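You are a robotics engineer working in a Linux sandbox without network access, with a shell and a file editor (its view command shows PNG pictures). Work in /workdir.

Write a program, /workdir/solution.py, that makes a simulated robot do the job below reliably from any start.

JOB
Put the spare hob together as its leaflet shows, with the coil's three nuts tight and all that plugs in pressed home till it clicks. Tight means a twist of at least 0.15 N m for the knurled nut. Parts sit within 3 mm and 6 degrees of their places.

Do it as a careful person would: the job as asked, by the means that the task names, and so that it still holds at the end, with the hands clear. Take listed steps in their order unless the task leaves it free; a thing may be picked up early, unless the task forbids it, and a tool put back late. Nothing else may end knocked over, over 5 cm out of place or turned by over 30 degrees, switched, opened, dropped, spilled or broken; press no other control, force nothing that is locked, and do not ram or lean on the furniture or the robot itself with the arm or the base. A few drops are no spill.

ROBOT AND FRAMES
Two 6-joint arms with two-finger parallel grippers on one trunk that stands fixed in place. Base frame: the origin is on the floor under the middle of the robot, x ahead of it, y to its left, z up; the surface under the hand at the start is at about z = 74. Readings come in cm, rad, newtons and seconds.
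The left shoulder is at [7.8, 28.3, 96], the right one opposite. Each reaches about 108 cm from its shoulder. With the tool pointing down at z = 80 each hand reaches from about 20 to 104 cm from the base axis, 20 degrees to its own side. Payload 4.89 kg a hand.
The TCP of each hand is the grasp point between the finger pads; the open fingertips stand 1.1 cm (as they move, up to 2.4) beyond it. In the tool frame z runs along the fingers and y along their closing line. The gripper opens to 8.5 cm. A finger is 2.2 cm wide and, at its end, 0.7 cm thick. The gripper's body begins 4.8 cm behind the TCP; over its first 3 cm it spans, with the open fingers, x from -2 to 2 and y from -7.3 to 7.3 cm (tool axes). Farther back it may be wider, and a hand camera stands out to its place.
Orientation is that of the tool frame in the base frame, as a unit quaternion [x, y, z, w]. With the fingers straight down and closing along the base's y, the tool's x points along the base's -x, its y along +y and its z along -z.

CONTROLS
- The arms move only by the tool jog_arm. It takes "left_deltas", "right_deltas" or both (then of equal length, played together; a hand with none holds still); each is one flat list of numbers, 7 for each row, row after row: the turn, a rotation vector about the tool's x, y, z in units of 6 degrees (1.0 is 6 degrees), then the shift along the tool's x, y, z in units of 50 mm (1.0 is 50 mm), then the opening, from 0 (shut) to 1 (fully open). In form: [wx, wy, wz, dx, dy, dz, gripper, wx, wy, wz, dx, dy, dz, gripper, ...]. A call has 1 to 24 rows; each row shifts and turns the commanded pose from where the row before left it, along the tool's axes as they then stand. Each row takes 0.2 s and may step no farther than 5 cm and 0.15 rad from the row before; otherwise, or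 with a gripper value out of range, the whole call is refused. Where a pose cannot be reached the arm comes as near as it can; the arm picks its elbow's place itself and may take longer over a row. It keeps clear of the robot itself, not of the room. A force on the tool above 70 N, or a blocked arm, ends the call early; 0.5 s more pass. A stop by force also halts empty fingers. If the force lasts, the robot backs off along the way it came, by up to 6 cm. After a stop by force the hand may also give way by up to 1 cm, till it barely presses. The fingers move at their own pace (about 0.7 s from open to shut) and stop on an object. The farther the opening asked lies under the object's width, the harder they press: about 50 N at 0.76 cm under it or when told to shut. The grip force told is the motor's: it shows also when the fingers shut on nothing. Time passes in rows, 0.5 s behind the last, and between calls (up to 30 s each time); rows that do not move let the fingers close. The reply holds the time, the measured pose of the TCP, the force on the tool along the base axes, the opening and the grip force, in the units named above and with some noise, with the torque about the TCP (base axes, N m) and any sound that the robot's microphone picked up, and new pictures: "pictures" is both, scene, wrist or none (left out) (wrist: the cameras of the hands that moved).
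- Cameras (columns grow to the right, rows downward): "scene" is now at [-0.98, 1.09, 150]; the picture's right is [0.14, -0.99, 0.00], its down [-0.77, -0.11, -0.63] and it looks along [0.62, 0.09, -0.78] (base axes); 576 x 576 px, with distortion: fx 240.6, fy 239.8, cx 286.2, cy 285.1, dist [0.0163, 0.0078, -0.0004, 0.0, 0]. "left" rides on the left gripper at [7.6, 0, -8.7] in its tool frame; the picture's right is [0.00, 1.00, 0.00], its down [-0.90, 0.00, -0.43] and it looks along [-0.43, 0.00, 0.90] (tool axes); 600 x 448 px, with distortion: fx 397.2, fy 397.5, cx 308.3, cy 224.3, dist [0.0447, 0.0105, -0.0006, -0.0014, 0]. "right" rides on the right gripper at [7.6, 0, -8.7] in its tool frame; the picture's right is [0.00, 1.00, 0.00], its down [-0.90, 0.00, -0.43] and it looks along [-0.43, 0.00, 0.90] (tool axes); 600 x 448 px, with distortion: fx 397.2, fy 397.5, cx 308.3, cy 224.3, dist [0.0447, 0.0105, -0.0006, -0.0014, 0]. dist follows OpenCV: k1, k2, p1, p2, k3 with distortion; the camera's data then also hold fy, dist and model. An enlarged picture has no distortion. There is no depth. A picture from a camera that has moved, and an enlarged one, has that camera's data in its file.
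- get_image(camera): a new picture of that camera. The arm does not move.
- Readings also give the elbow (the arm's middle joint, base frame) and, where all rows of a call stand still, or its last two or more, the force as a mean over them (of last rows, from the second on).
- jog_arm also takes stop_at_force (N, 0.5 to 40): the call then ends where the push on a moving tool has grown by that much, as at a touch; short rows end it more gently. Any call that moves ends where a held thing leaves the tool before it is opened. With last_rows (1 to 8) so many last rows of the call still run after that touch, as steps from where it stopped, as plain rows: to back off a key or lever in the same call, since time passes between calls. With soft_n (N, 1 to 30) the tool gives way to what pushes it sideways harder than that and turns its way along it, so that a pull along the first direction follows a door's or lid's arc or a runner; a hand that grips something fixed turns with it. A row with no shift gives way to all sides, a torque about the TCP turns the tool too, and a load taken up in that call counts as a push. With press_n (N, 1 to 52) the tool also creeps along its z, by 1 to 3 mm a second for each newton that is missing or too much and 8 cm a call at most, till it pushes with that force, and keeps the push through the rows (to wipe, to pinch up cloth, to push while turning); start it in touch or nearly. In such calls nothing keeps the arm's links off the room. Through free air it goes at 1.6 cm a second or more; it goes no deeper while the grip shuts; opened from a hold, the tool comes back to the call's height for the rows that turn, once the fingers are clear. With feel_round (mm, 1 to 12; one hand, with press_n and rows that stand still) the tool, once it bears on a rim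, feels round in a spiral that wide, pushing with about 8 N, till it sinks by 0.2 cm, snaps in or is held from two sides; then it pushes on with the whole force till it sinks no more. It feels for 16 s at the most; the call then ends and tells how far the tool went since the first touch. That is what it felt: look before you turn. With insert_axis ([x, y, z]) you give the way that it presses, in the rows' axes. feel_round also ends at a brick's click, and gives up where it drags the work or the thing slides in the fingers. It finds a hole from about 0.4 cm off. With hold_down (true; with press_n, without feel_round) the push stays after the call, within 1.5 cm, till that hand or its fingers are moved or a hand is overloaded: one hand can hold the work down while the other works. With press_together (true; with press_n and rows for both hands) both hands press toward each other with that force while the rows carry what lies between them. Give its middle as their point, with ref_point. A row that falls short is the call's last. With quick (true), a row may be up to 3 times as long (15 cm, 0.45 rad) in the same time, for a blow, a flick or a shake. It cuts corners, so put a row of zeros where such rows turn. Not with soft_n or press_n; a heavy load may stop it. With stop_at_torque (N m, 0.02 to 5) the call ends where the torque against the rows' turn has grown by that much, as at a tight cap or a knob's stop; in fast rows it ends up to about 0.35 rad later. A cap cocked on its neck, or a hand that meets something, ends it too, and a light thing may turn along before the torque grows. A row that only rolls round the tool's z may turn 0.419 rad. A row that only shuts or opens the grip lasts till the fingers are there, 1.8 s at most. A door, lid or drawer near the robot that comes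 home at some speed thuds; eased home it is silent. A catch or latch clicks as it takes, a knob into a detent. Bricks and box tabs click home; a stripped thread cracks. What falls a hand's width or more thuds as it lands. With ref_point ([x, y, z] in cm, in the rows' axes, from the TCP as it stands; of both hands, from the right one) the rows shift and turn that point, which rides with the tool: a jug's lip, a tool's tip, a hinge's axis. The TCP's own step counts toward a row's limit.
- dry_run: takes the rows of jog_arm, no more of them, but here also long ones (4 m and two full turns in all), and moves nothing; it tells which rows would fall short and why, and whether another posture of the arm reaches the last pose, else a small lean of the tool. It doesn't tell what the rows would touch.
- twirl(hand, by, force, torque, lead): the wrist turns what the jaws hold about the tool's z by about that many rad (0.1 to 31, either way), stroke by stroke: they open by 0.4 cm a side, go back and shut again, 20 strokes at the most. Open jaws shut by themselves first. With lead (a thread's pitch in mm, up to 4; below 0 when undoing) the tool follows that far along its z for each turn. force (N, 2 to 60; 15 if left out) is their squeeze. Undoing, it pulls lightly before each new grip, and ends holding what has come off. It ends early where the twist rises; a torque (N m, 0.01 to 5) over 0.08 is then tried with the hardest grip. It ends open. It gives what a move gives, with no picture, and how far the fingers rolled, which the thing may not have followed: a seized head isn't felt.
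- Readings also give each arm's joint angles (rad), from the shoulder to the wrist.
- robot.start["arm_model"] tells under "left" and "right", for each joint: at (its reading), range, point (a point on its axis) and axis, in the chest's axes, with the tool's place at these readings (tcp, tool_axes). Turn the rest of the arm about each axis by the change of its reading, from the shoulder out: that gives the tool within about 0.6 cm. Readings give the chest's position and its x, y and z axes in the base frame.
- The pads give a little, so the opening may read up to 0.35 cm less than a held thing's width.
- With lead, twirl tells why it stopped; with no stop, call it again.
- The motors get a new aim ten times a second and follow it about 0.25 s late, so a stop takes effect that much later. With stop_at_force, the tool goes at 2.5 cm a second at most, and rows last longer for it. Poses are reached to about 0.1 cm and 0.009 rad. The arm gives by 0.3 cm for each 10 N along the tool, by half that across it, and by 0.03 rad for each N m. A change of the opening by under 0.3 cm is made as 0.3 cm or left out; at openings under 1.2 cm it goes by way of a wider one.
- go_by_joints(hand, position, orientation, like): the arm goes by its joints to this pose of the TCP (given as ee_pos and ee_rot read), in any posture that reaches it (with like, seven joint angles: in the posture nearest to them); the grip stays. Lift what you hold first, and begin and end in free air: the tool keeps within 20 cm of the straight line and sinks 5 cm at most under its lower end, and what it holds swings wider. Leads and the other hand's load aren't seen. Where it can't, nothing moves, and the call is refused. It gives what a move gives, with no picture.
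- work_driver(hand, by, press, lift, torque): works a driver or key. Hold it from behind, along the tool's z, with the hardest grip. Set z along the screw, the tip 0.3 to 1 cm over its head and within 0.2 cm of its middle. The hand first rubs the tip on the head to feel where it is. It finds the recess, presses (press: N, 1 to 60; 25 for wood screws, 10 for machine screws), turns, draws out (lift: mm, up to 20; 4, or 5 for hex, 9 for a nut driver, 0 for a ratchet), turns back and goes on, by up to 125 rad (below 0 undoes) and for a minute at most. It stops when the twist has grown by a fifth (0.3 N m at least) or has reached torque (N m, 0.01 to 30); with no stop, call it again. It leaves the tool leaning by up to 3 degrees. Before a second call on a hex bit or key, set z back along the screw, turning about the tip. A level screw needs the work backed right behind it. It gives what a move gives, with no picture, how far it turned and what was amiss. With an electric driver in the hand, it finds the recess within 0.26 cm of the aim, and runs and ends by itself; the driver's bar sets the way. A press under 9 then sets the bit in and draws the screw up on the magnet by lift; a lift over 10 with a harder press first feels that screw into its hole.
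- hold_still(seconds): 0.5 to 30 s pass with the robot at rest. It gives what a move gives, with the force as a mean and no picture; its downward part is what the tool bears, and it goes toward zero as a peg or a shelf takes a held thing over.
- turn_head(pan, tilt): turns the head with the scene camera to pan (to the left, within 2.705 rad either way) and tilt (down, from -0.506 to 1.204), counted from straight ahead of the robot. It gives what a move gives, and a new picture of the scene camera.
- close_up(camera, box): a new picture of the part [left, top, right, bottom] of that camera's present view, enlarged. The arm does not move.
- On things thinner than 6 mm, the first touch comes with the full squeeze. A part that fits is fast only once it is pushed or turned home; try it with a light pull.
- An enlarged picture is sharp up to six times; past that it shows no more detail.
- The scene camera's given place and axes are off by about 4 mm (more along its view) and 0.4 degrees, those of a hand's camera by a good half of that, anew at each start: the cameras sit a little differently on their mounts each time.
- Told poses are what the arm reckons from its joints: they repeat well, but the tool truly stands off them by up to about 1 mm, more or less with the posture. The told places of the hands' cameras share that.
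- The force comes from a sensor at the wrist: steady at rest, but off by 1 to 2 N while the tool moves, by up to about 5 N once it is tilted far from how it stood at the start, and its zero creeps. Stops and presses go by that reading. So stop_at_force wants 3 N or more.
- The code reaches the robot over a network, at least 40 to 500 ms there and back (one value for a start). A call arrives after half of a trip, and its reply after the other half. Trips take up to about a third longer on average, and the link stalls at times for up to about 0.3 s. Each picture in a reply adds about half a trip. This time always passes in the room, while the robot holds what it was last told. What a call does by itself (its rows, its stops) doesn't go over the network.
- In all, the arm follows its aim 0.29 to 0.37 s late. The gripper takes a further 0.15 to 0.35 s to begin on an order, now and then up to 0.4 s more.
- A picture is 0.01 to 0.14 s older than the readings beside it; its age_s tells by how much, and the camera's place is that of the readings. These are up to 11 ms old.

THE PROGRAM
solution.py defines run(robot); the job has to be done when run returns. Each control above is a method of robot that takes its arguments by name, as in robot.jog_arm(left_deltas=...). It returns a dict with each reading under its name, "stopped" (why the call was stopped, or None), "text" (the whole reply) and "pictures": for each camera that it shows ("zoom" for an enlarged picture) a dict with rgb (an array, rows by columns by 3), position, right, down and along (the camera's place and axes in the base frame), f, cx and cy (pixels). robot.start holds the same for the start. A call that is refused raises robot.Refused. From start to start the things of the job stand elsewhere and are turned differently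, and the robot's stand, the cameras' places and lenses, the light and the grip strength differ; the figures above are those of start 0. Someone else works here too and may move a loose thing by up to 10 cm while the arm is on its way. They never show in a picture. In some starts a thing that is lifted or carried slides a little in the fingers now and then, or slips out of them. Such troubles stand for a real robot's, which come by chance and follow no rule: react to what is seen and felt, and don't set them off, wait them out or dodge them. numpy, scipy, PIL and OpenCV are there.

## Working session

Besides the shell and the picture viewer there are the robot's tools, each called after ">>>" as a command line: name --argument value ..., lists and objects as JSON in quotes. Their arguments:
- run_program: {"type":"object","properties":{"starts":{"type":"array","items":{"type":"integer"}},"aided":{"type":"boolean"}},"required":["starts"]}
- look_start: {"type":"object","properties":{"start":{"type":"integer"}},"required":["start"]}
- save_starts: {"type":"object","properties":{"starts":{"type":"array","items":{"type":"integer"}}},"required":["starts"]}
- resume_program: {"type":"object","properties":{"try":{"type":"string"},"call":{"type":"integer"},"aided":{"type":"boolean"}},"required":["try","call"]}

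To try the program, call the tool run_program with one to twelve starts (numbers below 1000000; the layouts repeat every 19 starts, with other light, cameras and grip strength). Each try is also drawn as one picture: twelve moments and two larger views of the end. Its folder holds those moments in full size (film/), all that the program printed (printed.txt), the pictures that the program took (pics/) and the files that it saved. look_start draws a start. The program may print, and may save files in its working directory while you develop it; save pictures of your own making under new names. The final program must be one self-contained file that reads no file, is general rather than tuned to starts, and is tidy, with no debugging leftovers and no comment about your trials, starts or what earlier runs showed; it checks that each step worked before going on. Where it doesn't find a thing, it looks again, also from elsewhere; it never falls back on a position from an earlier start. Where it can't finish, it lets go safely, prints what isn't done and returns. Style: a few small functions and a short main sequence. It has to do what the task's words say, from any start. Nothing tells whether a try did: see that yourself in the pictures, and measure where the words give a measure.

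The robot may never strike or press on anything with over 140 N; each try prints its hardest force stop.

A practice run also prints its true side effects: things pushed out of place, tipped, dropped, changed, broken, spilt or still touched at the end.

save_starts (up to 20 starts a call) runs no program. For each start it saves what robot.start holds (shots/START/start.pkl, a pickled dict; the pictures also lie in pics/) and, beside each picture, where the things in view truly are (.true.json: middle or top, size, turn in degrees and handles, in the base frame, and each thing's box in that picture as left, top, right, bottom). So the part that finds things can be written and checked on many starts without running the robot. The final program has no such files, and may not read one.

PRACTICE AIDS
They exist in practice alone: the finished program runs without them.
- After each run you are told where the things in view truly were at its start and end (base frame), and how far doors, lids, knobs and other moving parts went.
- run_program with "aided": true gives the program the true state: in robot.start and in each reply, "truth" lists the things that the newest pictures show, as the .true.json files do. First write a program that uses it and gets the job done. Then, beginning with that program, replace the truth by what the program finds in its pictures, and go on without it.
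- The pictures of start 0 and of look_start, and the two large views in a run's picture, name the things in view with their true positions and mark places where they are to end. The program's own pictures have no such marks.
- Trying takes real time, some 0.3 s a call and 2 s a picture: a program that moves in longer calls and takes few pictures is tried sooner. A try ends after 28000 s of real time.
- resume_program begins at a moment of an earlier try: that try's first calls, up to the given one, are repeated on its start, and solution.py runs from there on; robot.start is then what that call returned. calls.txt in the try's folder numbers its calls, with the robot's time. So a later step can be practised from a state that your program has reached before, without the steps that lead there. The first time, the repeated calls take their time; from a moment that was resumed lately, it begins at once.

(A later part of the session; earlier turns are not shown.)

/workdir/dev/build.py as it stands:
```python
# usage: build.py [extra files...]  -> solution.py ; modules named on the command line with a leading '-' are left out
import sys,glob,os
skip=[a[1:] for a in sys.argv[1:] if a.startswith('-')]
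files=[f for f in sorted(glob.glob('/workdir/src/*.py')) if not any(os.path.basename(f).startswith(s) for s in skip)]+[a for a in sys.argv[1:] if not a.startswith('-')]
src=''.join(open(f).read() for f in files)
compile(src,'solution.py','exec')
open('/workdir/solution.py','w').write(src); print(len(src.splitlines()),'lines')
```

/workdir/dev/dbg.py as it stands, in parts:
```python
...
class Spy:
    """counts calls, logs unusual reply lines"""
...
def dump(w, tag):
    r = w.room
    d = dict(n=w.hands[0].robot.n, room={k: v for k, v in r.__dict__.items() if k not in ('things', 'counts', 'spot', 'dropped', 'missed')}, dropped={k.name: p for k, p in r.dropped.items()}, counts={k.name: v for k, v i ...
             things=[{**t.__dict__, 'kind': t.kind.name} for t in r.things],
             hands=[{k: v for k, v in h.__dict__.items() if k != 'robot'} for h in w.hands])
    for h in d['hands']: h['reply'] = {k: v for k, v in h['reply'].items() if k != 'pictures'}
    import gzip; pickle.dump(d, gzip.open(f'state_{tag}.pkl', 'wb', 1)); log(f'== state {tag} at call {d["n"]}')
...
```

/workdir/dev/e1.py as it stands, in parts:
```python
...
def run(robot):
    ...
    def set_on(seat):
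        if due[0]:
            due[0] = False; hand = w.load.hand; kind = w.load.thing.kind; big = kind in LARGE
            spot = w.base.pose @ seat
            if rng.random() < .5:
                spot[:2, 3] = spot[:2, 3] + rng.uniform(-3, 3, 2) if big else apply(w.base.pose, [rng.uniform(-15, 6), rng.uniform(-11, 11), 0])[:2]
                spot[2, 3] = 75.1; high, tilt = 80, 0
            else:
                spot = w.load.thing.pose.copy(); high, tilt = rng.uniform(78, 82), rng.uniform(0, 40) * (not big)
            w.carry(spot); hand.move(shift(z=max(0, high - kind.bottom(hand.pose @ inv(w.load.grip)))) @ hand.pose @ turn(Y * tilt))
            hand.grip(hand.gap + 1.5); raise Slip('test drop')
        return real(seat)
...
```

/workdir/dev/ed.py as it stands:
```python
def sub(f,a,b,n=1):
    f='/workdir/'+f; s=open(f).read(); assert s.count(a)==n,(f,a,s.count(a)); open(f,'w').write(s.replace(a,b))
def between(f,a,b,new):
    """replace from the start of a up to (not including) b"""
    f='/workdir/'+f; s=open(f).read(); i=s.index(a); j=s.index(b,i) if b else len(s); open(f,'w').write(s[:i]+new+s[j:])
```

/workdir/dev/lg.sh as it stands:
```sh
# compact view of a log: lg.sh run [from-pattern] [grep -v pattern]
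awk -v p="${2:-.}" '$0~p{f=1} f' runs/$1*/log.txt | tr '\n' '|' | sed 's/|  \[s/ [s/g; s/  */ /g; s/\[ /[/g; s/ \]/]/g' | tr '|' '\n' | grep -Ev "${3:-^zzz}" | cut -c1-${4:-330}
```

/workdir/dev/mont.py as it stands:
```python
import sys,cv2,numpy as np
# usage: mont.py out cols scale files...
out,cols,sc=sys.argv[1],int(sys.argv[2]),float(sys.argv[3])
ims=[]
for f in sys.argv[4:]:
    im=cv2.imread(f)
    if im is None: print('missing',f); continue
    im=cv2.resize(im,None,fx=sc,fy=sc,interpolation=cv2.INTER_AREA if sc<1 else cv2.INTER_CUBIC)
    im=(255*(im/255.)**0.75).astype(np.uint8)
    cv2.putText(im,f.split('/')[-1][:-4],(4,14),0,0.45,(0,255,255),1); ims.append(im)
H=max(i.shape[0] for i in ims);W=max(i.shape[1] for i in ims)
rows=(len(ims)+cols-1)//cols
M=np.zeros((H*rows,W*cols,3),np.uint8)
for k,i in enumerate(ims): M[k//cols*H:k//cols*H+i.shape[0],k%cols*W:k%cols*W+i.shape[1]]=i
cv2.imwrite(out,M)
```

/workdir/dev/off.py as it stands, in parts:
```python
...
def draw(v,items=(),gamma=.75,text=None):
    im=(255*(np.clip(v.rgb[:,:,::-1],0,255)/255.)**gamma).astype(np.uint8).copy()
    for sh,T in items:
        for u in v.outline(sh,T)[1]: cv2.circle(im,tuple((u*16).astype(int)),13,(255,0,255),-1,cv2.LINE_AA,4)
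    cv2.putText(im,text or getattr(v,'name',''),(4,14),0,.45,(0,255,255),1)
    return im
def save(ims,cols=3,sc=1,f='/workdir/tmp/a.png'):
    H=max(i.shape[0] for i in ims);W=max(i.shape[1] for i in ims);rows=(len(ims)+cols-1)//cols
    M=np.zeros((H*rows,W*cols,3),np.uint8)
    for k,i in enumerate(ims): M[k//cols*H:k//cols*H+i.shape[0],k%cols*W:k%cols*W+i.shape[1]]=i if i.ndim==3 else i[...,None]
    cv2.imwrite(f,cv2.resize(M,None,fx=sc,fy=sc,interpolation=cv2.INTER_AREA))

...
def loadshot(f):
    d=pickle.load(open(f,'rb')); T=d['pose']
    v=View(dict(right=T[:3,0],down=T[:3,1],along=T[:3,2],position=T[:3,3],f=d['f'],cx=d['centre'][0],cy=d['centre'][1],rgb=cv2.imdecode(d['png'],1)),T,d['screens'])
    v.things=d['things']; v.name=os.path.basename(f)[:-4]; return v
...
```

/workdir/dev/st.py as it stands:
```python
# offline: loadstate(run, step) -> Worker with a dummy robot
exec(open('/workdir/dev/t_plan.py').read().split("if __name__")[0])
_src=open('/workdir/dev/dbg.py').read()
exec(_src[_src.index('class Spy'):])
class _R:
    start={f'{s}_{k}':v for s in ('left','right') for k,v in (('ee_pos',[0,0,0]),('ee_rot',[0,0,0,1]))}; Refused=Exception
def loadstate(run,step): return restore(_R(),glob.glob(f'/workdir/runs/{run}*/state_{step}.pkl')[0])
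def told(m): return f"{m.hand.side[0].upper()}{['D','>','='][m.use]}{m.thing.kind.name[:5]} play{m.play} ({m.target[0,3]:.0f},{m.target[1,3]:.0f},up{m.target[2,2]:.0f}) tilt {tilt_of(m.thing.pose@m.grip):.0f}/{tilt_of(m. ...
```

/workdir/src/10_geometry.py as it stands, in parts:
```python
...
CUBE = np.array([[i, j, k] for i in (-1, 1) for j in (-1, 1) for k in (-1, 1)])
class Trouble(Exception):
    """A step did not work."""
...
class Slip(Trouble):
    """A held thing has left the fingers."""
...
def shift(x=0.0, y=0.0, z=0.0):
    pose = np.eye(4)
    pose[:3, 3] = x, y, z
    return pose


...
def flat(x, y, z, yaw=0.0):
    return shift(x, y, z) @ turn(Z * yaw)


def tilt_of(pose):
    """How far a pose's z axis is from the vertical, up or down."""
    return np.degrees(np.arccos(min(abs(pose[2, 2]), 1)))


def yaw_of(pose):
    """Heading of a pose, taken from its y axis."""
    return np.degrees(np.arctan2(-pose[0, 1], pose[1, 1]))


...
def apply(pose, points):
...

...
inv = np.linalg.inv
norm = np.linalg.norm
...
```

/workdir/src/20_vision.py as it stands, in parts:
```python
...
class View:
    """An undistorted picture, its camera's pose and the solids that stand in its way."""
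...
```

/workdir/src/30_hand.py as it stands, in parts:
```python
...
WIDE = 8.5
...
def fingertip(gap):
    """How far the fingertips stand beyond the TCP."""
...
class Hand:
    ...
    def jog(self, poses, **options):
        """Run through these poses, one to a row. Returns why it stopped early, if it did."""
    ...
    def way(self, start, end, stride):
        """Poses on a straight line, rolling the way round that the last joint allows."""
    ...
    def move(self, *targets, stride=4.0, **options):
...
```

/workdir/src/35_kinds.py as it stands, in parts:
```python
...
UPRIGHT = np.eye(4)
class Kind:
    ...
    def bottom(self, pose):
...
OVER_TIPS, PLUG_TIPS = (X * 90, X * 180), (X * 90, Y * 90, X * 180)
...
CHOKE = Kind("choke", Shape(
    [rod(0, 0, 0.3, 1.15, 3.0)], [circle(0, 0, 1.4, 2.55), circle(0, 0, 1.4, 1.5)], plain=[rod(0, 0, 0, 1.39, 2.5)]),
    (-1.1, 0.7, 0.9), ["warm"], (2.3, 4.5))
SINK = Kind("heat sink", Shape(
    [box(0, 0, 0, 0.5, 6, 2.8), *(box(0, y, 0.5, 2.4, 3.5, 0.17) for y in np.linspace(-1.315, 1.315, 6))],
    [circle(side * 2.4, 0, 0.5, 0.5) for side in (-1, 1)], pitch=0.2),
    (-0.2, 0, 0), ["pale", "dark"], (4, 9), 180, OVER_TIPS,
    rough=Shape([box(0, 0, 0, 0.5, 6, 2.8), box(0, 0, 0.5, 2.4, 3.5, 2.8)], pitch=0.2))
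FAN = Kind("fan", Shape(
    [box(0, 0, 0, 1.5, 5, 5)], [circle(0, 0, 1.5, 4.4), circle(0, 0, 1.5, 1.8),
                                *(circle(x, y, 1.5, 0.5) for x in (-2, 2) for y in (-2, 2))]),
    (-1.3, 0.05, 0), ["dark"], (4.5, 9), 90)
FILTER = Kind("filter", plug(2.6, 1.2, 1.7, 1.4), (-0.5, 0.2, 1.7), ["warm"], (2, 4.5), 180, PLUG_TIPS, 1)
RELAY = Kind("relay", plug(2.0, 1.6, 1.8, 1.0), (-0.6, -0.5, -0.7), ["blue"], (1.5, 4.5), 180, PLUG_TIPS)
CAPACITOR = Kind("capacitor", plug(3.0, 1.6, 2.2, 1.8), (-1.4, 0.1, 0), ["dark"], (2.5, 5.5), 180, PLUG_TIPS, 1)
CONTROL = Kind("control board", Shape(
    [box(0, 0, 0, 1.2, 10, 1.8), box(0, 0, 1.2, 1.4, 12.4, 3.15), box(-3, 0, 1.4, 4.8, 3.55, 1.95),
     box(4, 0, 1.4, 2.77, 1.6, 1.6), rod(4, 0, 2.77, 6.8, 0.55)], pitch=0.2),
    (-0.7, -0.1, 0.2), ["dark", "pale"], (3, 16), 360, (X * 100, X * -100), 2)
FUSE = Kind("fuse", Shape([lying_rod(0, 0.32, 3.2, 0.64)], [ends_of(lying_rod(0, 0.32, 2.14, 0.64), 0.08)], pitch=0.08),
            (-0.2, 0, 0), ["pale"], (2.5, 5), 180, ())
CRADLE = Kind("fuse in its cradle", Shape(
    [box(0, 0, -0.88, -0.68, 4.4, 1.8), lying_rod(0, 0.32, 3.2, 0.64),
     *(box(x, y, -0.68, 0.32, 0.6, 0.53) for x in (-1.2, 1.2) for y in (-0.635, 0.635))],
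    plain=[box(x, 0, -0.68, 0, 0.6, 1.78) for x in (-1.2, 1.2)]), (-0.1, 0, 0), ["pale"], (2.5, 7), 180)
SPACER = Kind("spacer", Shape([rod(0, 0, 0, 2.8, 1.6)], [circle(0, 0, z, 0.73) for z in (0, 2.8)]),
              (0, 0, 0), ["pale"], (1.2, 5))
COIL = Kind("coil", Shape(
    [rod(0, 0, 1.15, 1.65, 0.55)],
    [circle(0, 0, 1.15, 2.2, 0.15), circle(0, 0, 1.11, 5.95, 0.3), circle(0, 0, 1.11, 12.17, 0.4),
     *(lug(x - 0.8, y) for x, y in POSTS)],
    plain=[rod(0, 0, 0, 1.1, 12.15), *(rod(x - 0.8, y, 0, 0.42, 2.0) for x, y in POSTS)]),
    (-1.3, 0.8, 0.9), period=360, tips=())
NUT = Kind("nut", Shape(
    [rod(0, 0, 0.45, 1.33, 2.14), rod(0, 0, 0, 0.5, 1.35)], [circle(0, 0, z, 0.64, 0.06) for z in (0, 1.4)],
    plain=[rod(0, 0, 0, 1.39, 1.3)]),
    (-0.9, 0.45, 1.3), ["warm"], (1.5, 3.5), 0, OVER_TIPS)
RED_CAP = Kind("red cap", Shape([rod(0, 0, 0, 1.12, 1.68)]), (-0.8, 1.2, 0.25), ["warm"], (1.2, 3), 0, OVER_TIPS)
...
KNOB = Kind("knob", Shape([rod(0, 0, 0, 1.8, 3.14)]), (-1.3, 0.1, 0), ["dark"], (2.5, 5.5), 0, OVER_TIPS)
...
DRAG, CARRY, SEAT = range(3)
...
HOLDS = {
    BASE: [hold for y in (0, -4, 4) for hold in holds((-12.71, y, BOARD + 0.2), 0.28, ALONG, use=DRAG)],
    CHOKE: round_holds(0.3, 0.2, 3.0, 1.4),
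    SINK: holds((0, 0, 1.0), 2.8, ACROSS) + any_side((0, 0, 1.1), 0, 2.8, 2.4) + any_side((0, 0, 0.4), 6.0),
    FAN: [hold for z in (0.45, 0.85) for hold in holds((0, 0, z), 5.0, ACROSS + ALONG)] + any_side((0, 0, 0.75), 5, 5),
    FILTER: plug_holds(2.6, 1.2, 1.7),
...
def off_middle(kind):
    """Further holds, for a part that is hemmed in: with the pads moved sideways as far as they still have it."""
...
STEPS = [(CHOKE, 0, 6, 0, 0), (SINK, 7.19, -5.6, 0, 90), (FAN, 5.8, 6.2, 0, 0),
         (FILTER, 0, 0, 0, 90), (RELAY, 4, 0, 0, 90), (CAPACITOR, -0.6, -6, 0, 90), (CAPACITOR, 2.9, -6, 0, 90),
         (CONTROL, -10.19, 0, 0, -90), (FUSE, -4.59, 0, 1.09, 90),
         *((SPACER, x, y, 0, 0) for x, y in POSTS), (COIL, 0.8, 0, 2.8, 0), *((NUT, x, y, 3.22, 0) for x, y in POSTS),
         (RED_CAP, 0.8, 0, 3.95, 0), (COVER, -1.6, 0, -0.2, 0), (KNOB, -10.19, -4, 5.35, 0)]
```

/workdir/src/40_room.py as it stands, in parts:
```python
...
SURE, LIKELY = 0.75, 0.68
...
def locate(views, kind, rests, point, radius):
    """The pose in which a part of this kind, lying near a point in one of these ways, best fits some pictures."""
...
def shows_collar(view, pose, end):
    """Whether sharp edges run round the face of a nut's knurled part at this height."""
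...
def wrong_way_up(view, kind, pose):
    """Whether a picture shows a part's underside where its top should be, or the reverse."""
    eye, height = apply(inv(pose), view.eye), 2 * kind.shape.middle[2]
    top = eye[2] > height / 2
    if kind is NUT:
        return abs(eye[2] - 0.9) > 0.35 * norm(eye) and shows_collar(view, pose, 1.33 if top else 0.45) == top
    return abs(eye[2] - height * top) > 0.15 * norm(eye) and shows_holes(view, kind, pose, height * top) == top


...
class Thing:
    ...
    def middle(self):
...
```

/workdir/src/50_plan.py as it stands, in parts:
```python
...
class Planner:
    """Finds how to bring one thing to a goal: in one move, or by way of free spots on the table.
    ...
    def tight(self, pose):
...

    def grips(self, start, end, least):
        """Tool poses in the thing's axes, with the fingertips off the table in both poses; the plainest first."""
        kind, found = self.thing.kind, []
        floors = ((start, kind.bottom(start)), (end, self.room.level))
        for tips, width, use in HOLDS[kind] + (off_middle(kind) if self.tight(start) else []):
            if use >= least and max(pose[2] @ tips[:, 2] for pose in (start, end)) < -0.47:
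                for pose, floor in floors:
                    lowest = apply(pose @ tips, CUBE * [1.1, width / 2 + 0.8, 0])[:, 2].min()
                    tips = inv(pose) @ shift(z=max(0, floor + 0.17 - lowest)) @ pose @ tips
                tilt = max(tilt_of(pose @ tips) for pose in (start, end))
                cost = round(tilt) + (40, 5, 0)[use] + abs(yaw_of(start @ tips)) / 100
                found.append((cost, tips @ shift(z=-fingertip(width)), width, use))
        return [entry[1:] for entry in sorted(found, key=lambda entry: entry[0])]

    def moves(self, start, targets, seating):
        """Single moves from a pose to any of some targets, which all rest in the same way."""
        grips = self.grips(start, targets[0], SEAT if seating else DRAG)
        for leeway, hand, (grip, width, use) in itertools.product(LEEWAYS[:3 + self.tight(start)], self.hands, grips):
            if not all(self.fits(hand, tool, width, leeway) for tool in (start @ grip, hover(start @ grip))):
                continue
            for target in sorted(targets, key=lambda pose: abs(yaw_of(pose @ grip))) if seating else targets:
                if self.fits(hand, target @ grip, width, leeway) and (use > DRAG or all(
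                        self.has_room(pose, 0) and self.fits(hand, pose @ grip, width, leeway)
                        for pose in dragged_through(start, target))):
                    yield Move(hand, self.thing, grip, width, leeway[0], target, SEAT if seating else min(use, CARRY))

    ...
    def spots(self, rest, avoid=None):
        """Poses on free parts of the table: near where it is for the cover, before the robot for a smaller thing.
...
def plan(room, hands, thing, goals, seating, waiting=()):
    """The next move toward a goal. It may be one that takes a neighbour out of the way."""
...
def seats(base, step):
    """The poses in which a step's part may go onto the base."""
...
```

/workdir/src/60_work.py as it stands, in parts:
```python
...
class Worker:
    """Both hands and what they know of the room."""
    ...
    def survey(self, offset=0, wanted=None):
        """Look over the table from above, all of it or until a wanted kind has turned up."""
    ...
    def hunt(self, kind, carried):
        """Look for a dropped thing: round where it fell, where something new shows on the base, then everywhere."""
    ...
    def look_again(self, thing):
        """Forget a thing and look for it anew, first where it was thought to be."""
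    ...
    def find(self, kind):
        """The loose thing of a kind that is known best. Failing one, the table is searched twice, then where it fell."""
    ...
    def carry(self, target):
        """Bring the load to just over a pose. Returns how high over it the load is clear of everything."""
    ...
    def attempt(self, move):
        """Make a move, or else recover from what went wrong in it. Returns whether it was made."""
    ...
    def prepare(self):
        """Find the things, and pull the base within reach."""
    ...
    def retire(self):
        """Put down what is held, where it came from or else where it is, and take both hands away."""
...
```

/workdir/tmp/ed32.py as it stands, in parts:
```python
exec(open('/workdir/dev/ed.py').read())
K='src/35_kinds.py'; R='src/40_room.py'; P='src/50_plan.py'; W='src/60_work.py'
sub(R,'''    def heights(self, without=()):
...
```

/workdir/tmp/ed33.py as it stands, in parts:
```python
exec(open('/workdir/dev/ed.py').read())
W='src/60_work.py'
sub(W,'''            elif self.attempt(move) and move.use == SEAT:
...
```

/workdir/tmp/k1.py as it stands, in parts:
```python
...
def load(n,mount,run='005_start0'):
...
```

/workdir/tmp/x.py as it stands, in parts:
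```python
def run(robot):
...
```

```bash
cd /workdir; for s in 48 51 45 42; do echo "#### $s"; bash dev/lg.sh 031_start$s "== invert" "^(base|held|gripped|aim|real|depth|seated|lowered| #.*twirl)" 120 | tr '\n' ';' | sed 's/MOVE/\nMOVE/g; s/== /\n== /g; s/ nut / /g' | cut -c1-260; echo; done
```

```text
#### 48

== invert 13;
MOVE left 1 0.35 [58.53 2.66 74.7] [50. 8.7];sight 0.85 [0.01 0.04] -0.79 [s001];collar 1.33 0.25;grip -0.04 2.12 2.14 58.80;put 0.45 [0.9, 1.7, -0.2];
MOVE left 1 0.35 [50. 8. 75.07] [50. 8.];sight 0.76 [-0.06 -0.11] 3.05 [s003];collar 0.45 1.72;grip 0.01 2.08 2.14 59.20;put 0.33 [0.3, 1.9, -0.1];
== forget -1.00;found [49.88 8.06 74.7] 1.00;
MOVE left 2 0.60 [49.88 8.06 74.7] [86.77 13.31];sight 0.85 [-0.07 -0.08] 0.33 [s005];rival 0.84 1.00 1.00;collar 1.33 2.66;
MOVE left 1 0.35 [49.8 7.98 74.7] [50. 8.7];sight 0.82 [0.22 -0.04] 5.81 [s006];rival 0.85 1.00 -1.00;collar 0.45 2.07;grip 0.00 2.08 2.14 59.80;put 0.45 [2.2, 0.3, 1.6];
MOVE left 1 0.35 [50. 8. 75.07] [50. 8.];sight 0.84 [-0.09 0.04] 1.34 [s008];rival 0.83 0.00 0.00;collar 1.33 0.15;grip -0.01 2.08 2.14 59.50;put 0.33 [1.9, 0.1, 3.5];
MOVE left 2 0.60 [50. 8. 74.7] [86.77 13.31];sight 0.86 [0.04 -0.01] -5.36 [s010];rival 0.85 1.00 1.00;collar 1.33 0.19;grip -0.03 2.12 2.14 58.80;
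== invert 14;
MOVE left 1 0.35 [76.91 -9.78 74.7] [50. 8.7];sight 0.71 [0.17 -0.23] 3.32 [s014];rival 0.70 1.00 1.00;collar 1.33 0.31;grip -0.02 2.08 2.14 58.70;put 0.30 [1.5, 2.2, 0.8];
MOVE left 1 0.35 [50. 8. 75.07] [50. 8.];sight 0.77 [-0.19 -0.19] 2.86 [s016];rival 0.69 0.00 0.00;collar 0.45 1.72;grip -0.03 2.08 2.14 59.60;put 0.39 [1.3, 1.7, 0.0];
== forget -1.00;found [49.85 8.05 74.7] 1.00;
MOVE left 2 0.60 [49.85 8.05 74.7] [74.83 20.76];sight 0.85 [0.02 -0.04] 0.17 [s018];rival 0.84 1.00 1.00;collar 1.33 2.88;
MOVE left 1 0.35 [49.87 8.02 74.7] [50. 8.7];sight 0.82 [0.15 -0.02] -6.69 [s019];rival 0.83 1.00 -1.00;collar 0.45 1.91;grip 0.04 2.08 2.14 60.00;put 0.43 [2.0, 0.9, 2.6];
MOVE left 1 0.35 [50. 8. 75.07] [50. 8.];sight 0.81 [0.62 0.18] -0.08 [s021];rival 0.81 0.00 0.00;collar 1.33 0.17;grip 0.06 2.12 2.14 57.90;put 0.28 [2.1, 0.2, 4.5];
MOVE left 2 0.60 [50. 8. 74.7] [74.83 20.76];sight 0.86 [-0.02 0.03] 2.64 [s023];rival 0.86 1.00 1.00;collar 1.33 0.20;grip -0.03 2.12 2.14 58.20; #327 jog_arm stopped in row 7 (left hand): the held thing left the tool; the commanded pose is now the measured o
MOVE right 1 0.60 [99.46 -18.69 74.7] [50. 4.];sight 0.78 [0.11 0.05] 8.30 [s025];rival 0.76 1.00 1.00;collar 1.33 0.15;grip 0.04 2.08 2.14 59.40;put 0.41 [0.4, -0.1, 0.7];
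MOVE left 2 0.60 [50. 4. 74.7] [74.83 20.76];sight 0.84 [0. -0.04] 9.61 [s027];rival 0.84 1.00 1.00;collar 1.33 0.24;grip -0.06 2.12 2.14 58.90;

#### 51

== invert 13;
MOVE left 1 0.35 [68.16 -3.89 74.7] [50. 10.7];sight 0.86 [-0.12 -0.09] -11.98 [s001];collar 1.33 0.30;grip -0.05 2.12 2.14 46.40; #165 jog_arm stopped in row 20 (left hand): the held thing left the tool; the commanded pose is now the measured one;TROUBLE some
MOVE left 1 0.35 [70.85 -18.32 74.7] [48. 14.7];sight 0.80 [-0.09 -0.18] 1.49 [s003];rival 0.80 1.00 1.00;collar 1.33 1.09;
== forget -1.00;found [70.82 -18.47 74.7] 1.00;
MOVE left 2 0.60 [70.82 -18.47 74.7] [86.88 13.27];sight 0.87 [-0. 0.03] 3.45 [s004];rival 0.86 1.00 1.00;collar 1.33 0.29;grip 0.07 2.12 2.14 46.90;
== invert 14;
MOVE left 1 0.35 [94.04 10.64 74.7] [48. 14.7];sight 0.76 [-0.12 -0.08] 5.98 [s008];rival 0.76 1.00 1.00;collar 1.33 0.75;grip 0.07 2.12 2.14 47.00;put 0.17 [0.1, -0.8, -0.1];
MOVE left 1 0.35 [48. 14. 75.07] [48. 14.];sight 0.79 [0.26 -0.1] 2.31 [s010];rival 0.75 0.00 0.00;collar 0.45 1.87;grip -0.05 2.12 2.14 46.40;put 0.24 [0.8, -1.0, -0.1];
== forget -1.00;found [47.85 13.92 74.7] 1.00;
MOVE left 2 0.60 [47.85 13.92 74.7] [74.81 20.76];sight 0.85 [-0.04 -0.] -0.37 [s012];rival 0.85 1.00 1.00;collar 1.33 2.72;
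MOVE left 1 0.35 [47.81 13.92 74.7] [48. 14.7];sight 0.83 [0.18 -0.04] -1.73 [s013];rival 0.84 1.00 -1.00;collar 0.45 1.86;grip 0.00 2.07 2.14 48.00;put 0.39 [-0.8, -2.2, 1.0];
MOVE left 1 0.35 [48. 14. 75.07] [48. 14.];sight 0.86 [-0.04 -0.03] 1.21 [s015];rival 0.86 0.00 0.00;collar 1.33 0.27;grip 0.10 2.07 2.14 47.60;put 0.42 [-1.0, -0.9, 1.0];
MOVE left 2 0.60 [48. 14. 74.7] [74.81 20.76];sight 0.85 [0.07 -0.] -0.01 [s017];rival 0.84 1.00 1.00;collar 1.33 0.32;grip -0.07 2.07 2.14 46.40;

#### 45

== invert 13;
MOVE left 1 0.60 [68.2 27.1 74.7] [48. 18.];sight 0.84 [-0.02 -0.1] 4.45 [s001];collar 1.33 0.20;grip -0.08 2.08 2.14 33.90;put 0.39 [-0.8, -0.7, -0.6];
MOVE left 1 0.35 [48. 18. 74.7] [48. 18.7];sight 0.85 [-0.13 0.] 6.86 [s003];collar 1.33 0.17;grip -0.02 2.12 2.14 34.10;put 0.44 [1.0, 1.6, 0.2];
MOVE left 1 0.35 [48. 18. 75.07] [48. 18.];sight 0.77 [-0.04 -0.16] 2.34 [s005];collar 0.45 1.80;grip 0.00 2.08 2.14 29.30;put 0.31 [1.6, 3.8, 0.2];
== forget -1.00;found [48.01 18. 74.7] 1.00;
MOVE left 2 0.60 [48.01 18. 74.7] [86.76 13.24];sight 0.87 [-0.07 0.01] -11.13 [s007];rival 0.86 1.00 1.00;collar 1.33 2.47;
MOVE left 1 0.35 [47.93 18.01 74.7] [48. 18.7];sight 0.80 [0.09 -0.08] 2.59 [s008];rival 0.84 1.00 -1.00;collar 0.45 1.77;grip 0.04 2.08 2.14 29.20;put 0.46 [-1.6, -1.5, 1.0];
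MOVE left 1 0.35 [48. 18. 75.07] [48. 18.];sight 0.85 [0.36 0.1] -1.21 [s010];rival 0.84 0.00 0.00;collar 1.33 0.14;grip -0.05 2.08 2.14 29.00;put 0.29 [-2.8, -1.7, 0.3];
MOVE left 2 0.60 [48. 18. 74.7] [86.76 13.24];sight 0.83 [0.1 0.06] 2.70 [s012];rival 0.83 1.00 1.00;collar 1.33 0.16;grip -0.02 2.08 2.14 33.60;
== invert 14;
MOVE left 1 0.35 [78.43 -16.54 74.7] [48. 18.7];sight 0.72 [0.14 -0.37] 1.03 [s016];rival 0.73 1.00 1.00;collar 1.33 1.07;
== forget -1.00;found [78.49 -16.67 74.7] 1.00;
MOVE left 1 0.60 [78.49 -16.67 74.7] [48. 18.];sight 0.79 [0.18 -0.05] 4.82 [s017];rival 0.79 1.00 1.00;collar 1.33 0.13;grip 0.04 2.08 2.14 29.90;put 0.36 [0.1, 1.2, -0.1];
MOVE left 2 0.60 [48. 18. 74.7] [74.9 20.79];sight 0.84 [0.06 -0.01] -5.92 [s019];rival 0.84 1.00 1.00;collar 1.33 0.16;grip -0.01 2.12 2.14 29.30;

#### 42

== invert 13;
MOVE left 1 0.35 [54. -13.64 74.7] [50. 4.7];sight 0.71 [0.12 -0.18] 1.85 [s001];collar 1.33 1.29;
== forget -1.00;found [54.18 -13.62 74.7] 1.00;
MOVE left 2 0.60 [54.18 -13.62 74.7] [86.91 13.29];sight 0.88 [-0.03 -0.05] 2.96 [s002];rival 0.87 1.00 1.00;collar 1.33 0.25;grip -0.07 2.12 2.14 47.20;
== invert 14;
MOVE left 1 0.35 [54.2 17.48 74.7] [50. 4.7];sight 0.85 [-0.04 0.01] -1.39 [s006];rival 0.85 1.00 1.00;collar 1.33 0.21;grip 0.03 2.09 2.14 47.90;put 0.38 [0.4, -0.2, 3.1];
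MOVE left 1 0.35 [50. 4. 75.07] [50. 4.];sight 0.79 [0.07 -0.08] 1.19 [s008];rival 0.76 0.00 0.00;collar 0.45 2.06;grip 0.02 2.09 2.14 47.10;put 0.38 [0.3, 0.8, 3.0];
== forget -1.00;found [49.86 4.04 74.7] 1.00;
MOVE left 2 0.60 [49.86 4.04 74.7] [74.88 20.82];sight 0.84 [-0. -0.03] 15.91 [s010];rival 0.84 1.00 1.00;collar 1.33 2.71;
MOVE left 1 0.35 [49.86 4. 74.7] [50. 4.7];sight 0.82 [0.17 -0.04] -1.93 [s011];rival 0.83 1.00 -1.00;collar 0.45 1.77;grip 0.05 2.00 2.14 47.80;put 0.48 [-0.4, 0.0, -0.2];
MOVE left 1 0.35 [50. 4. 75.07] [50. 4.];sight 0.86 [0.28 0.02] -4.02 [s013];rival 0.85 0.00 0.00;collar 1.33 0.22;grip -0.04 2.12 2.14 46.40;put 0.41 [-0.2, -1.2, -0.7];
MOVE left 2 0.60 [50. 4. 74.7] [74.88 20.82];sight 0.86 [-0.04 -0.02] -8.84 [s015];rival 0.85 1.00 1.00;collar 1.33 0.24;grip 0.06 2.12 2.14 46.20;
```

```bash
cd /workdir; cat > tmp/n10.py <<'EOF'
exec(open('/workdir/dev/off.py').read())
L=[]
def log(*a): L.append(a)
for f in sorted(glob.glob('/workdir/runs/031*/s*_sight.pkl')):
    v=loadshot(f); n,p=v.things[0]
    if n!='nut': continue
    eye=apply(inv(p),v.eye); shows_collar(v,p,1.33 if eye[2]>.7 else .45)
    print(f'{(eye[2]-.9)/norm(eye):.2f}:{L[-1][2]:.1f}',end='  ')
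EOF
python3 tmp/n10.py; echo; bash dev/lg.sh 031_start51 "== invert 13" "^(base|held|gripped|aim|real)" 220 | head -12; bash dev/lg.sh 031_start48 "s023" "^(base|held|gripped|aim|real)" 220 | head -8; sed -n 163,200p runs/031_start51/calls.txt | awk '{printf "%s:%s ",$1,$4}'; ls runs/031_start51/pics | wc -l; ls runs/031_start51/pics | grep png | tr '\n' ' ' | cut -c1-1500
```

```text
0.38:1.3  0.87:0.2  0.92:0.2  -0.84:2.1  0.87:2.7  -0.93:1.8  0.87:0.2  0.87:0.2  0.86:0.2  0.92:0.2  -0.86:1.8  0.86:2.5  -0.94:1.8  0.88:0.1  0.86:0.2  0.39:1.1  0.75:0.1  0.86:0.2  0.93:0.3  -0.86:1.7  0.86:2.7  -0.95:2.1  0.88:0.2  0.86:0.2  0.57:0.3  -0.86:1.7  0.86:2.9  -0.95:1.9  0.88:0.2  0.86:0.2  0.75:0.2  0.86:0.2  0.93:0.3  0.39:1.1  0.86:0.3  0.39:0.7  -0.86:1.9  0.86:2.7  -0.94:1.9  0.88:0.3  0.86:0.3  
== invert 13
MOVE left nut 1 0.35 [68.16 -3.89 74.7] [50. 10.7]
sight nut 0.86 [-0.12 -0.09] -11.98 [s001]
collar 1.33 0.30
grip -0.05 2.12 2.14 46.40
 #165 jog_arm stopped in row 20 (left hand): the held thing left the tool; the commanded pose is now the measured one
TROUBLE something slipped out of the left hand [52.34 6.74 78.17]
MOVE left nut 1 0.35 [70.85 -18.32 74.7] [48. 14.7]
sight nut 0.80 [-0.09 -0.18] 1.49 [s003]
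rival 0.80 1.00 1.00
collar 1.33 1.09
== forget -1.00
 [s023]
rival 0.86 1.00 1.00
collar 1.33 0.20
grip -0.03 2.12 2.14 58.20
 #327 jog_arm stopped in row 7 (left hand): the held thing left the tool; the commanded pose is now the measured one
TROUBLE something slipped out of the left hand [62.4 14.51 81.3]
MOVE right nut 1 0.60 [99.46 -18.69 74.7] [50. 4.]
sight nut 0.78 [0.11 0.05] 8.30 [s025]
163:close_up 164:jog_arm 165:jog_arm 166:jog_arm 167:jog_arm 168:jog_arm 169:close_up 170:close_up 171:jog_arm 172:close_up 173:close_up 174:jog_arm 175:jog_arm 176:close_up 177:close_up 178:jog_arm 179:jog_arm 180:close_up 181:jog_arm 182:close_up 183:close_up 184:close_up 185:jog_arm 186:close_up 187:close_up 188:close_up 189:jog_arm 190:close_up 191:jog_arm 192:close_up 193:close_up 194:jog_arm 195:close_up 196:jog_arm 197:jog_arm 198:close_up 199:jog_arm 200:close_up 454
000_left.png 000_right.png 000_scene.png 002_zoom.png 004_zoom.png 007_zoom.png 009_zoom.png 011_zoom.png 014_zoom.png 019_zoom.png 020_zoom.png 022_zoom.png 023_zoom.png 024_zoom.png 025_zoom.png 026_zoom.png 027_zoom.png 030_zoom.png 031_zoom.png 032_zoom.png 033_zoom.png 034_zoom.png 035_zoom.png 036_zoom.png 037_zoom.png 038_zoom.png 040_zoom.png 041_zoom.png 042_zoom.png 043_zoom.png 044_zoom.png 045_zoom.png 047_zoom.png 048_zoom.png 049_zoom.png 050_zoom.png 051_zoom.png 052_zoom.png 054_zoom.png 055_zoom.png 056_zoom.png 057_zoom.png 058_zoom.png 059_zoom.png 060_zoom.png 062_zoom.png 063_zoom.png 064_zoom.png 065_zoom.png 066_zoom.png 067_zoom.png 068_zoom.png 070_zoom.png 071_zoom.png 073_zoom.png 075_zoom.png 076_zoom.png 077_zoom.png 078_zoom.png 079_zoom.png 081_zoom.png 082_zoom.png 083_zoom.png 084_zoom.png 085_zoom.png 086_zoom.png 088_zoom.png 089_zoom.png 090_zoom.png 091_zoom.png 092_zoom.png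 093_zoom.png 095_zoom.png 096_zoom.png 097_zoom.png 098_zoom.png 099_zoom.png 101_zoom.png 102_zoom.png 103_zoom.png 104_zoom.png 105_zoom.png 107_zoom.png 108_zoom.png 111_zoom.png 112_zoom.png 113_zoom.png 114_zoom.png 115_zoom.png 116_zoom.png 117_zoom.png 119_zoom.png 120_zoom.png 121_zoom.png 122_zoom.png 125_zoom.png 126_zoom.png 127_zoom.png 128_zoom.png 129_zoom.png 130_zoom.png 131_zoom.png 132_zoom.png 134_zoom.png 135_zoom.png 136_zoom.png 137_zoom.png 138_zoom.png 139_zoom.png 140_zoom.png 141_zoom.png 142_zoom.png 144_zoom.png 145_zoom.png 146_zoom.png 148
```

```bash
cd /workdir; sed -i 's/abs(eye\[2\] - 0.9) > 0.35 \* norm(eye)/abs(eye[2] - 0.9) > 0.55 * norm(eye)/' src/40_room.py; cd runs/031_start51/pics; python3 ../../../dev/mont.py /workdir/tmp/a.png 4 0.5 169_zoom.png 170_zoom.png 172_zoom.png 173_zoom.png 176_zoom.png 177_zoom.png 180_zoom.png 182_zoom.png; sed -n 200,260p ../calls.txt | awk '{printf "%s:%s ",$1,substr($4,1,1)}'; cat 170_zoom.json | head -c 600
```

```text
missing 172_zoom.png
missing 176_zoom.png
missing 177_zoom.png
missing 182_zoom.png
200:c 201:c 202:j 203:c 204:j 205:c 206:j 207:j 208:c 209:j 210:c 211:j 212:c 213:j 214:c 215:c 216:j 217:c 218:j 219:j 220:c 221:c 222:j 223:j 224:c 225:j 226:c 227:c 228:c 229:j 230:c 231:c 232:c 233:j 234:c 235:j 236:c 237:c 238:j 239:c 240:j 241:j 242:c 243:j 244:c 245:c 246:j 247:c 248:j 249:c 250:j 251:j 252:c 253:j 254:c 255:j 256:c 257:j 258:j 259:j 260:j {"position": [71.94, 19.9, 112.22], "right": [0.0005, 1.0, 0.0026], "down": [0.9065, -0.0015, 0.4222], "along": [0.4222, 0.0022, -0.9065], "f": 1792.2, "cx": 1140.0, "cy": -140.8, "age_s": 0.015}[ WARN:0@0.038] global loadsave.cpp:275 findDecoder imread_('172_zoom.png'): can't open/read file: check file path/integrity
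[ WARN:0@0.054] global loadsave.cpp:275 findDecoder imread_('176_zoom.png'): can't open/read file: check file path/integrity
[ WARN:0@0.054] global loadsave.cpp:275 findDecoder imread_('177_zoom.png'): can't open/read file: check file path/integrity
[ WARN:0@0.065] global loadsave.cpp:275 findDecoder imread_('182_zoom.png'): can't open/read file: check file path/integrity
```

View /workdir/tmp/a.png

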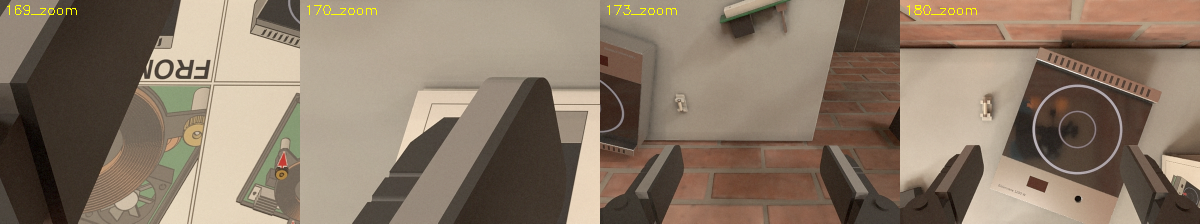

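```bash
cd /workdir; cat > dev/pic.py <<'EOF'
# pic.py RUN firstcall lastcall [cols scale]: montage of the close-ups taken by these calls
import sys,glob,subprocess
d=glob.glob(f'/workdir/runs/{sys.argv[1]}*')[0]
calls=[int(l.split()[0]) for l in open(d+'/calls.txt') if 'close_up' in l]
pics=sorted(glob.glob(d+'/pics/*_zoom.png'),key=lambda f:int(f.split('/')[-1].split('_')[0]))
print(len(calls),len(pics))
sel=[p for c,p in zip(calls,pics) if int(sys.argv[2])<=c<=int(sys.argv[3])]
print([p.split('/')[-1][:-9] for p in sel])
subprocess.run(['python3','/workdir/dev/mont.py','/workdir/tmp/a.png',*(sys.argv[4:] or ['4','0.5']),*sel])
EOF
python3 dev/pic.py 031_start51 166 195
```

```text
224 224
['198', '199', '202', '203', '206', '207', '211', '213', '214', '215', '217', '218', '219', '222', '224', '225', '227']
```

View /workdir/tmp/a.png

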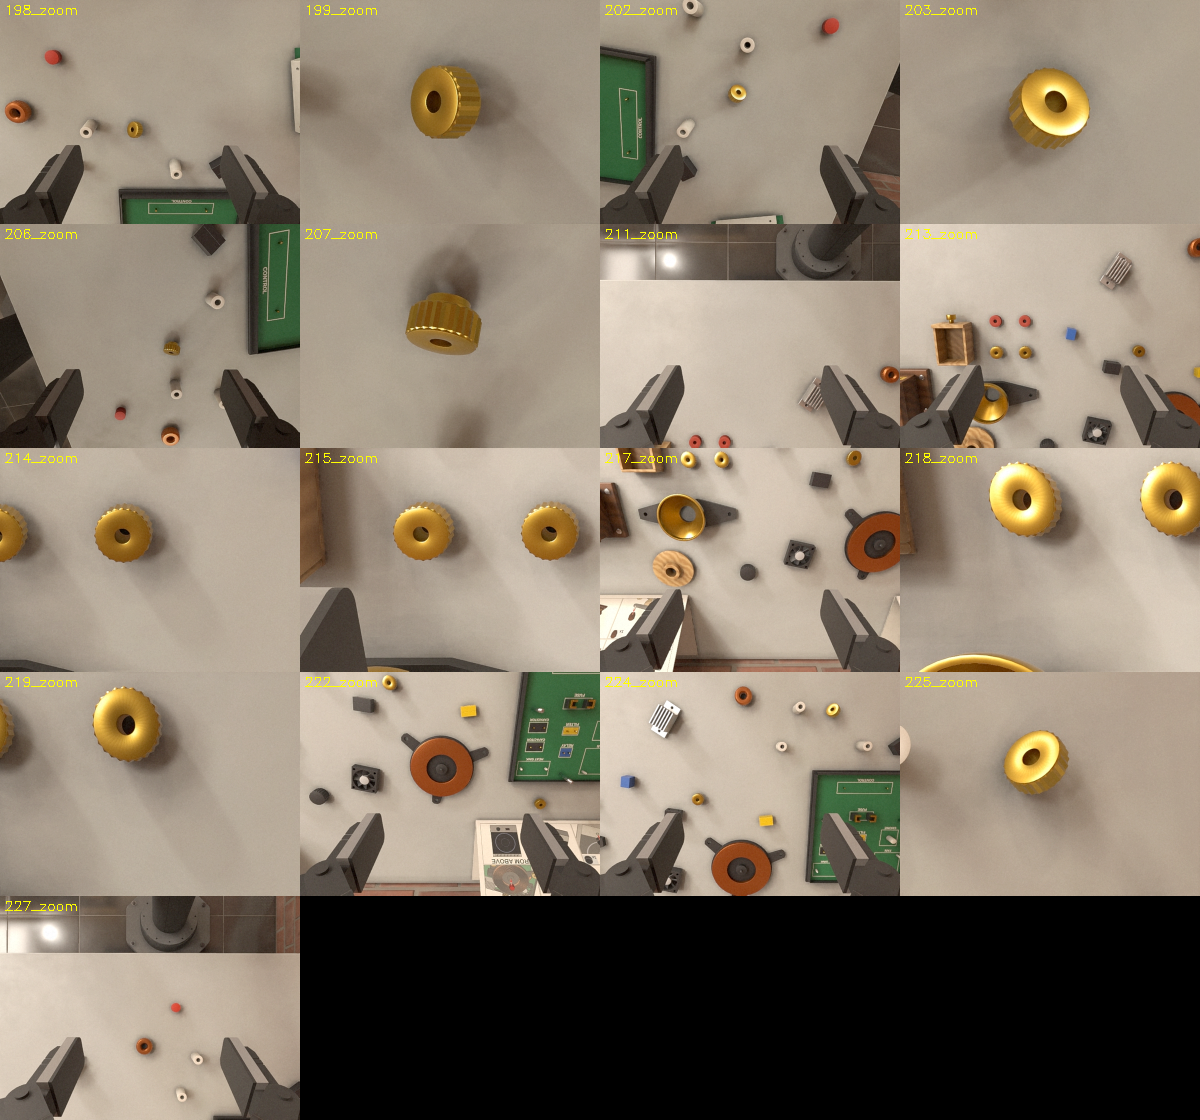

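```bash
cd /workdir; cat > tmp/ed34.py <<'EOF'
exec(open('/workdir/dev/ed.py').read())
K='src/35_kinds.py'; R='src/40_room.py'; P='src/50_plan.py'; W='src/60_work.py'
sub(K,'(1.5, 3.5), 0, OVER_TIPS)','(1.5, 3.5), 0, (*OVER_TIPS, X * 49))')
sub(K,'(4, 9), 180, OVER_TIPS,','(4, 9), 180, (*OVER_TIPS, Y * 123),')
between(P,'    def grips','    def moves','''    def grips(self, start, end, least):
        """Tool poses in the thing's axes, with the fingertips off the table in both poses; the plainest first."""
        kind, found = self.thing.kind, []
        floors = ((start, kind.bottom(start)), (end, self.room.level))
        for hold, width, use in HOLDS[kind] + (off_middle(kind) if self.tight(start) else []):
            if use >= least and max(pose[2] @ hold[:, 2] for pose in (start, end)) < -0.47:
                tips = hold
                for pose, floor in floors:
                    lowest = apply(pose @ tips, CUBE * [1.1, width / 2 + 0.8, 0])[:, 2].min()
                    tips = inv(pose) @ shift(z=max(0, floor + 0.17 - lowest)) @ pose @ tips
                tilt = max(tilt_of(pose @ tips) for pose in (start, end))
                cost = round(tilt) + (40, 5, 0)[use] + abs(yaw_of(start @ tips)) / 100
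                if abs((inv(hold) @ tips)[1, 3]) < 0.3:
                    found.append((cost, tips @ shift(z=-fingertip(width)), width, use))
        return [entry[1:] for entry in sorted(found, key=lambda entry: entry[0])]

''')
sub(P,'''        """Single moves from a pose to any of some targets, which all rest in the same way."""
''','''        """Single moves from a pose to any of some targets, which all rest in the same way.

        A nut is only taken to its post from where it stands flat.
        """
        if seating and self.thing.kind is NUT and tilt_of(start) > 5:
            return
''')
EOF
python3 tmp/ed34.py; cat >> dev/off.py <<'EOF'
def loadpic(f):
    j=json.load(open(f[:-4]+'.json')); T=shift(*j['position']); T[:3,:3]=Rotation.from_matrix(np.transpose([j[k] for k in ('right','down','along')])).as_matrix()
    v=View(dict(j,rgb=cv2.imread(f)[:,:,::-1]),T); v.name=os.path.basename(f)[:-4]; return v
EOF
cat > tmp/n11.py <<'EOF'
exec(open('/workdir/dev/st.py').read())
ims=[]
for k in (199,203,207,225):
    v=loadpic(f'/workdir/runs/031_start51/pics/{k}_zoom.png')
    for rests in ([shift(z=74)@r for r in NUT.rests()],[shift(z=74)@r for r in NUT.rests()[:3]]):
        p,s=locate([v],NUT,rests,np.array([54.6,6.3,75]),1.3); print(k,round(s,2),p[2,2].round(2),apply(p,NUT.shape.middle).round(2),round(yaw_of(p)),end=' | ')
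        if len(rests)==4: ims.append(draw(v,[(NUT.shape,p)])); q=p
    print()
save(ims,4,.5)
w=loadstate('030_start51',13); t=Thing(NUT,q); w.room.things.append(t)
for _ in range(3):
    m=plan(w.room,w.hands,t,seats(w.base.pose,STEPS[13]),True); print(told(m)); t.pose=m.target
    if m.use==SEAT: break
EOF
python3 tmp/n11.py
```

```text
199 0.86 0.66 [54.67  6.18 74.97] -32 | 199 0.63 1.0 [54.67  6.07 74.7 ] -1 | 
203 0.83 0.66 [54.49  6.37 74.97] -31 | 203 0.56 1.0 [54.21  5.97 74.7 ] 2 | 
207 0.82 0.66 [54.46  6.01 74.97] -31 | 207 0.63 0.0 [54.45  6.07 75.07] -18 | 
225 0.8 0.66 [54.65  6.42 74.97] -31 | 225 0.66 1.0 [54.56  6.39 74.7 ] 2 | 
L>nut play0.6 (50,8,up1) tilt 19/30
L=nut play0.6 (87,13,up1) tilt 0/0
```

View /workdir/tmp/a.png

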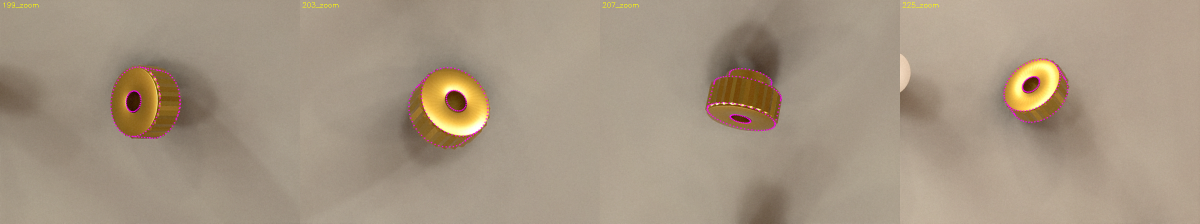

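```bash
cd /workdir; cat > dev/e3.py <<'EOF'

# stress test: drop every kind on the table in mid-travel, find it and stand it up again
KINDS = [NUT, SPACER, RED_CAP, KNOB, CAPACITOR, FILTER, RELAY, CHOKE, SINK, FAN, CONTROL, FUSE, COIL]
ROUNDS = 2
def run(robot):
    t0 = _time.time(); w = Worker(Spy(robot)); w.prepare(); room = w.room
    rng = np.random.default_rng(int(robot.start['pictures']['left']['f'] * 1000))
    due = [False]; real = w.put_down; hunt = w.hunt
    def put_down(target):
        if not due[0]: return real(target)
        due[0] = False; hand, kind = w.load.hand, w.load.thing.kind
        a = w.load.thing.middle[:2]; b = w.base.middle[:2]
        for _ in range(50):
            p = a + (b - a) * rng.uniform(0, 1) + rng.normal(0, 3, 2)
            q = abs(apply(inv(w.base.pose), [*p, 0]) - [-1.6, 0, 0])[:2] - [11.9, 10]
            if q.max() > 1 + kind.shape.radius and p[0] < 92 and p[1] < room.wall - 14: break
        else: p = target[:2, 3]
        way = (b - a) / norm(b - a) * 2.5
        over = shift(*(p - 2 * way - w.load.thing.middle[:2])) @ w.load.thing.pose
        if rng.random() < .4: over = shift(*(p - 2 * way - target[:2, 3])) @ target
        try: w.carry(over)
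        except Slip: raise
        except Trouble: w.carry(target)
        hand.move(shift(z=max(0, rng.uniform(76, 83) - kind.bottom(hand.pose @ inv(w.load.grip)))) @ hand.pose)
        hand.opening = min(hand.gap + 1.2, WIDE)
        try: hand.jog([shift(*way * k, .3 * k) @ hand.pose for k in (1, 2, 3)])
        finally: log('dropped at', hand.pose[:3, 3])
        raise Slip('test drop')
    def told_hunt(kind, pose):
        c = _time.process_time(); hunt(kind, pose)
        word = kind.name.split()[-1] if kind is not RED_CAP else 'sensor'
        log('TRUTH', {(*t['centre'], t.get('yaw'), t.get('tilt')) for ts in TRUTH for t in ts if word in t['name']})
        log('HUNTED', round(_time.process_time() - c), [(*t.middle.round(1).tolist(), t.pose[2, :3].round(1).tolist(), round(float(t.score), 2)) for t in room.things if t.kind is kind and t.seat is None])
    w.put_down, w.hunt = put_down, told_hunt
    lost = []
    for kind in KINDS * ROUNDS:
        if kind in lost or _time.time() - t0 > 2700: continue
        log('== DROP', kind.name, 'call', w.hands[0].robot.n); due[0] = True; room.shunned = []; n = 0; t1 = _time.time()
        try:
            thing = w.find(kind); others = [t for t in room.things if t.kind is kind and t is not thing and t.score > LIKELY]
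            for n in range(12):
                mine = [t for t in room.things if t.kind in (kind, CRADLE if not room.counts[FUSE] and kind is FUSE else kind) and t not in others and t.score > LIKELY]
                if not mine:
                    w.survey(6, kind); mine = [t for t in room.things if t.kind is kind and t not in others and t.score > LIKELY]
                    if not mine: raise Trouble('not found')
                thing = max(mine, key=lambda t: t.score)
                goals = Planner(room, w.hands, thing).spots(UPRIGHT)
                try: move = plan(room, w.hands, thing, goals, False)
                except Trouble as e:
                    log('NO PLAN', e, thing.middle, thing.pose[2, :3]); room.shunned = []; w.look_again(thing); continue
                if w.attempt(move) and move.thing is thing and any(move.target is g for g in goals) and not due[0]: break
            else: raise Trouble('attempts')
            log('RESULT', kind.name, 'ok', n, round(_time.time() - t1))
        except (Trouble, Stuck) as e:
            log('RESULT', kind.name, 'LOST', n, e); lost.append(kind); dump(w, kind.name.split()[0]); w.retire()
    print('lost', [k.name for k in lost])
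    w.retire()
EOF
python3 dev/build.py dev/dbg.py dev/e3.py
```

```text
1931 lines
```

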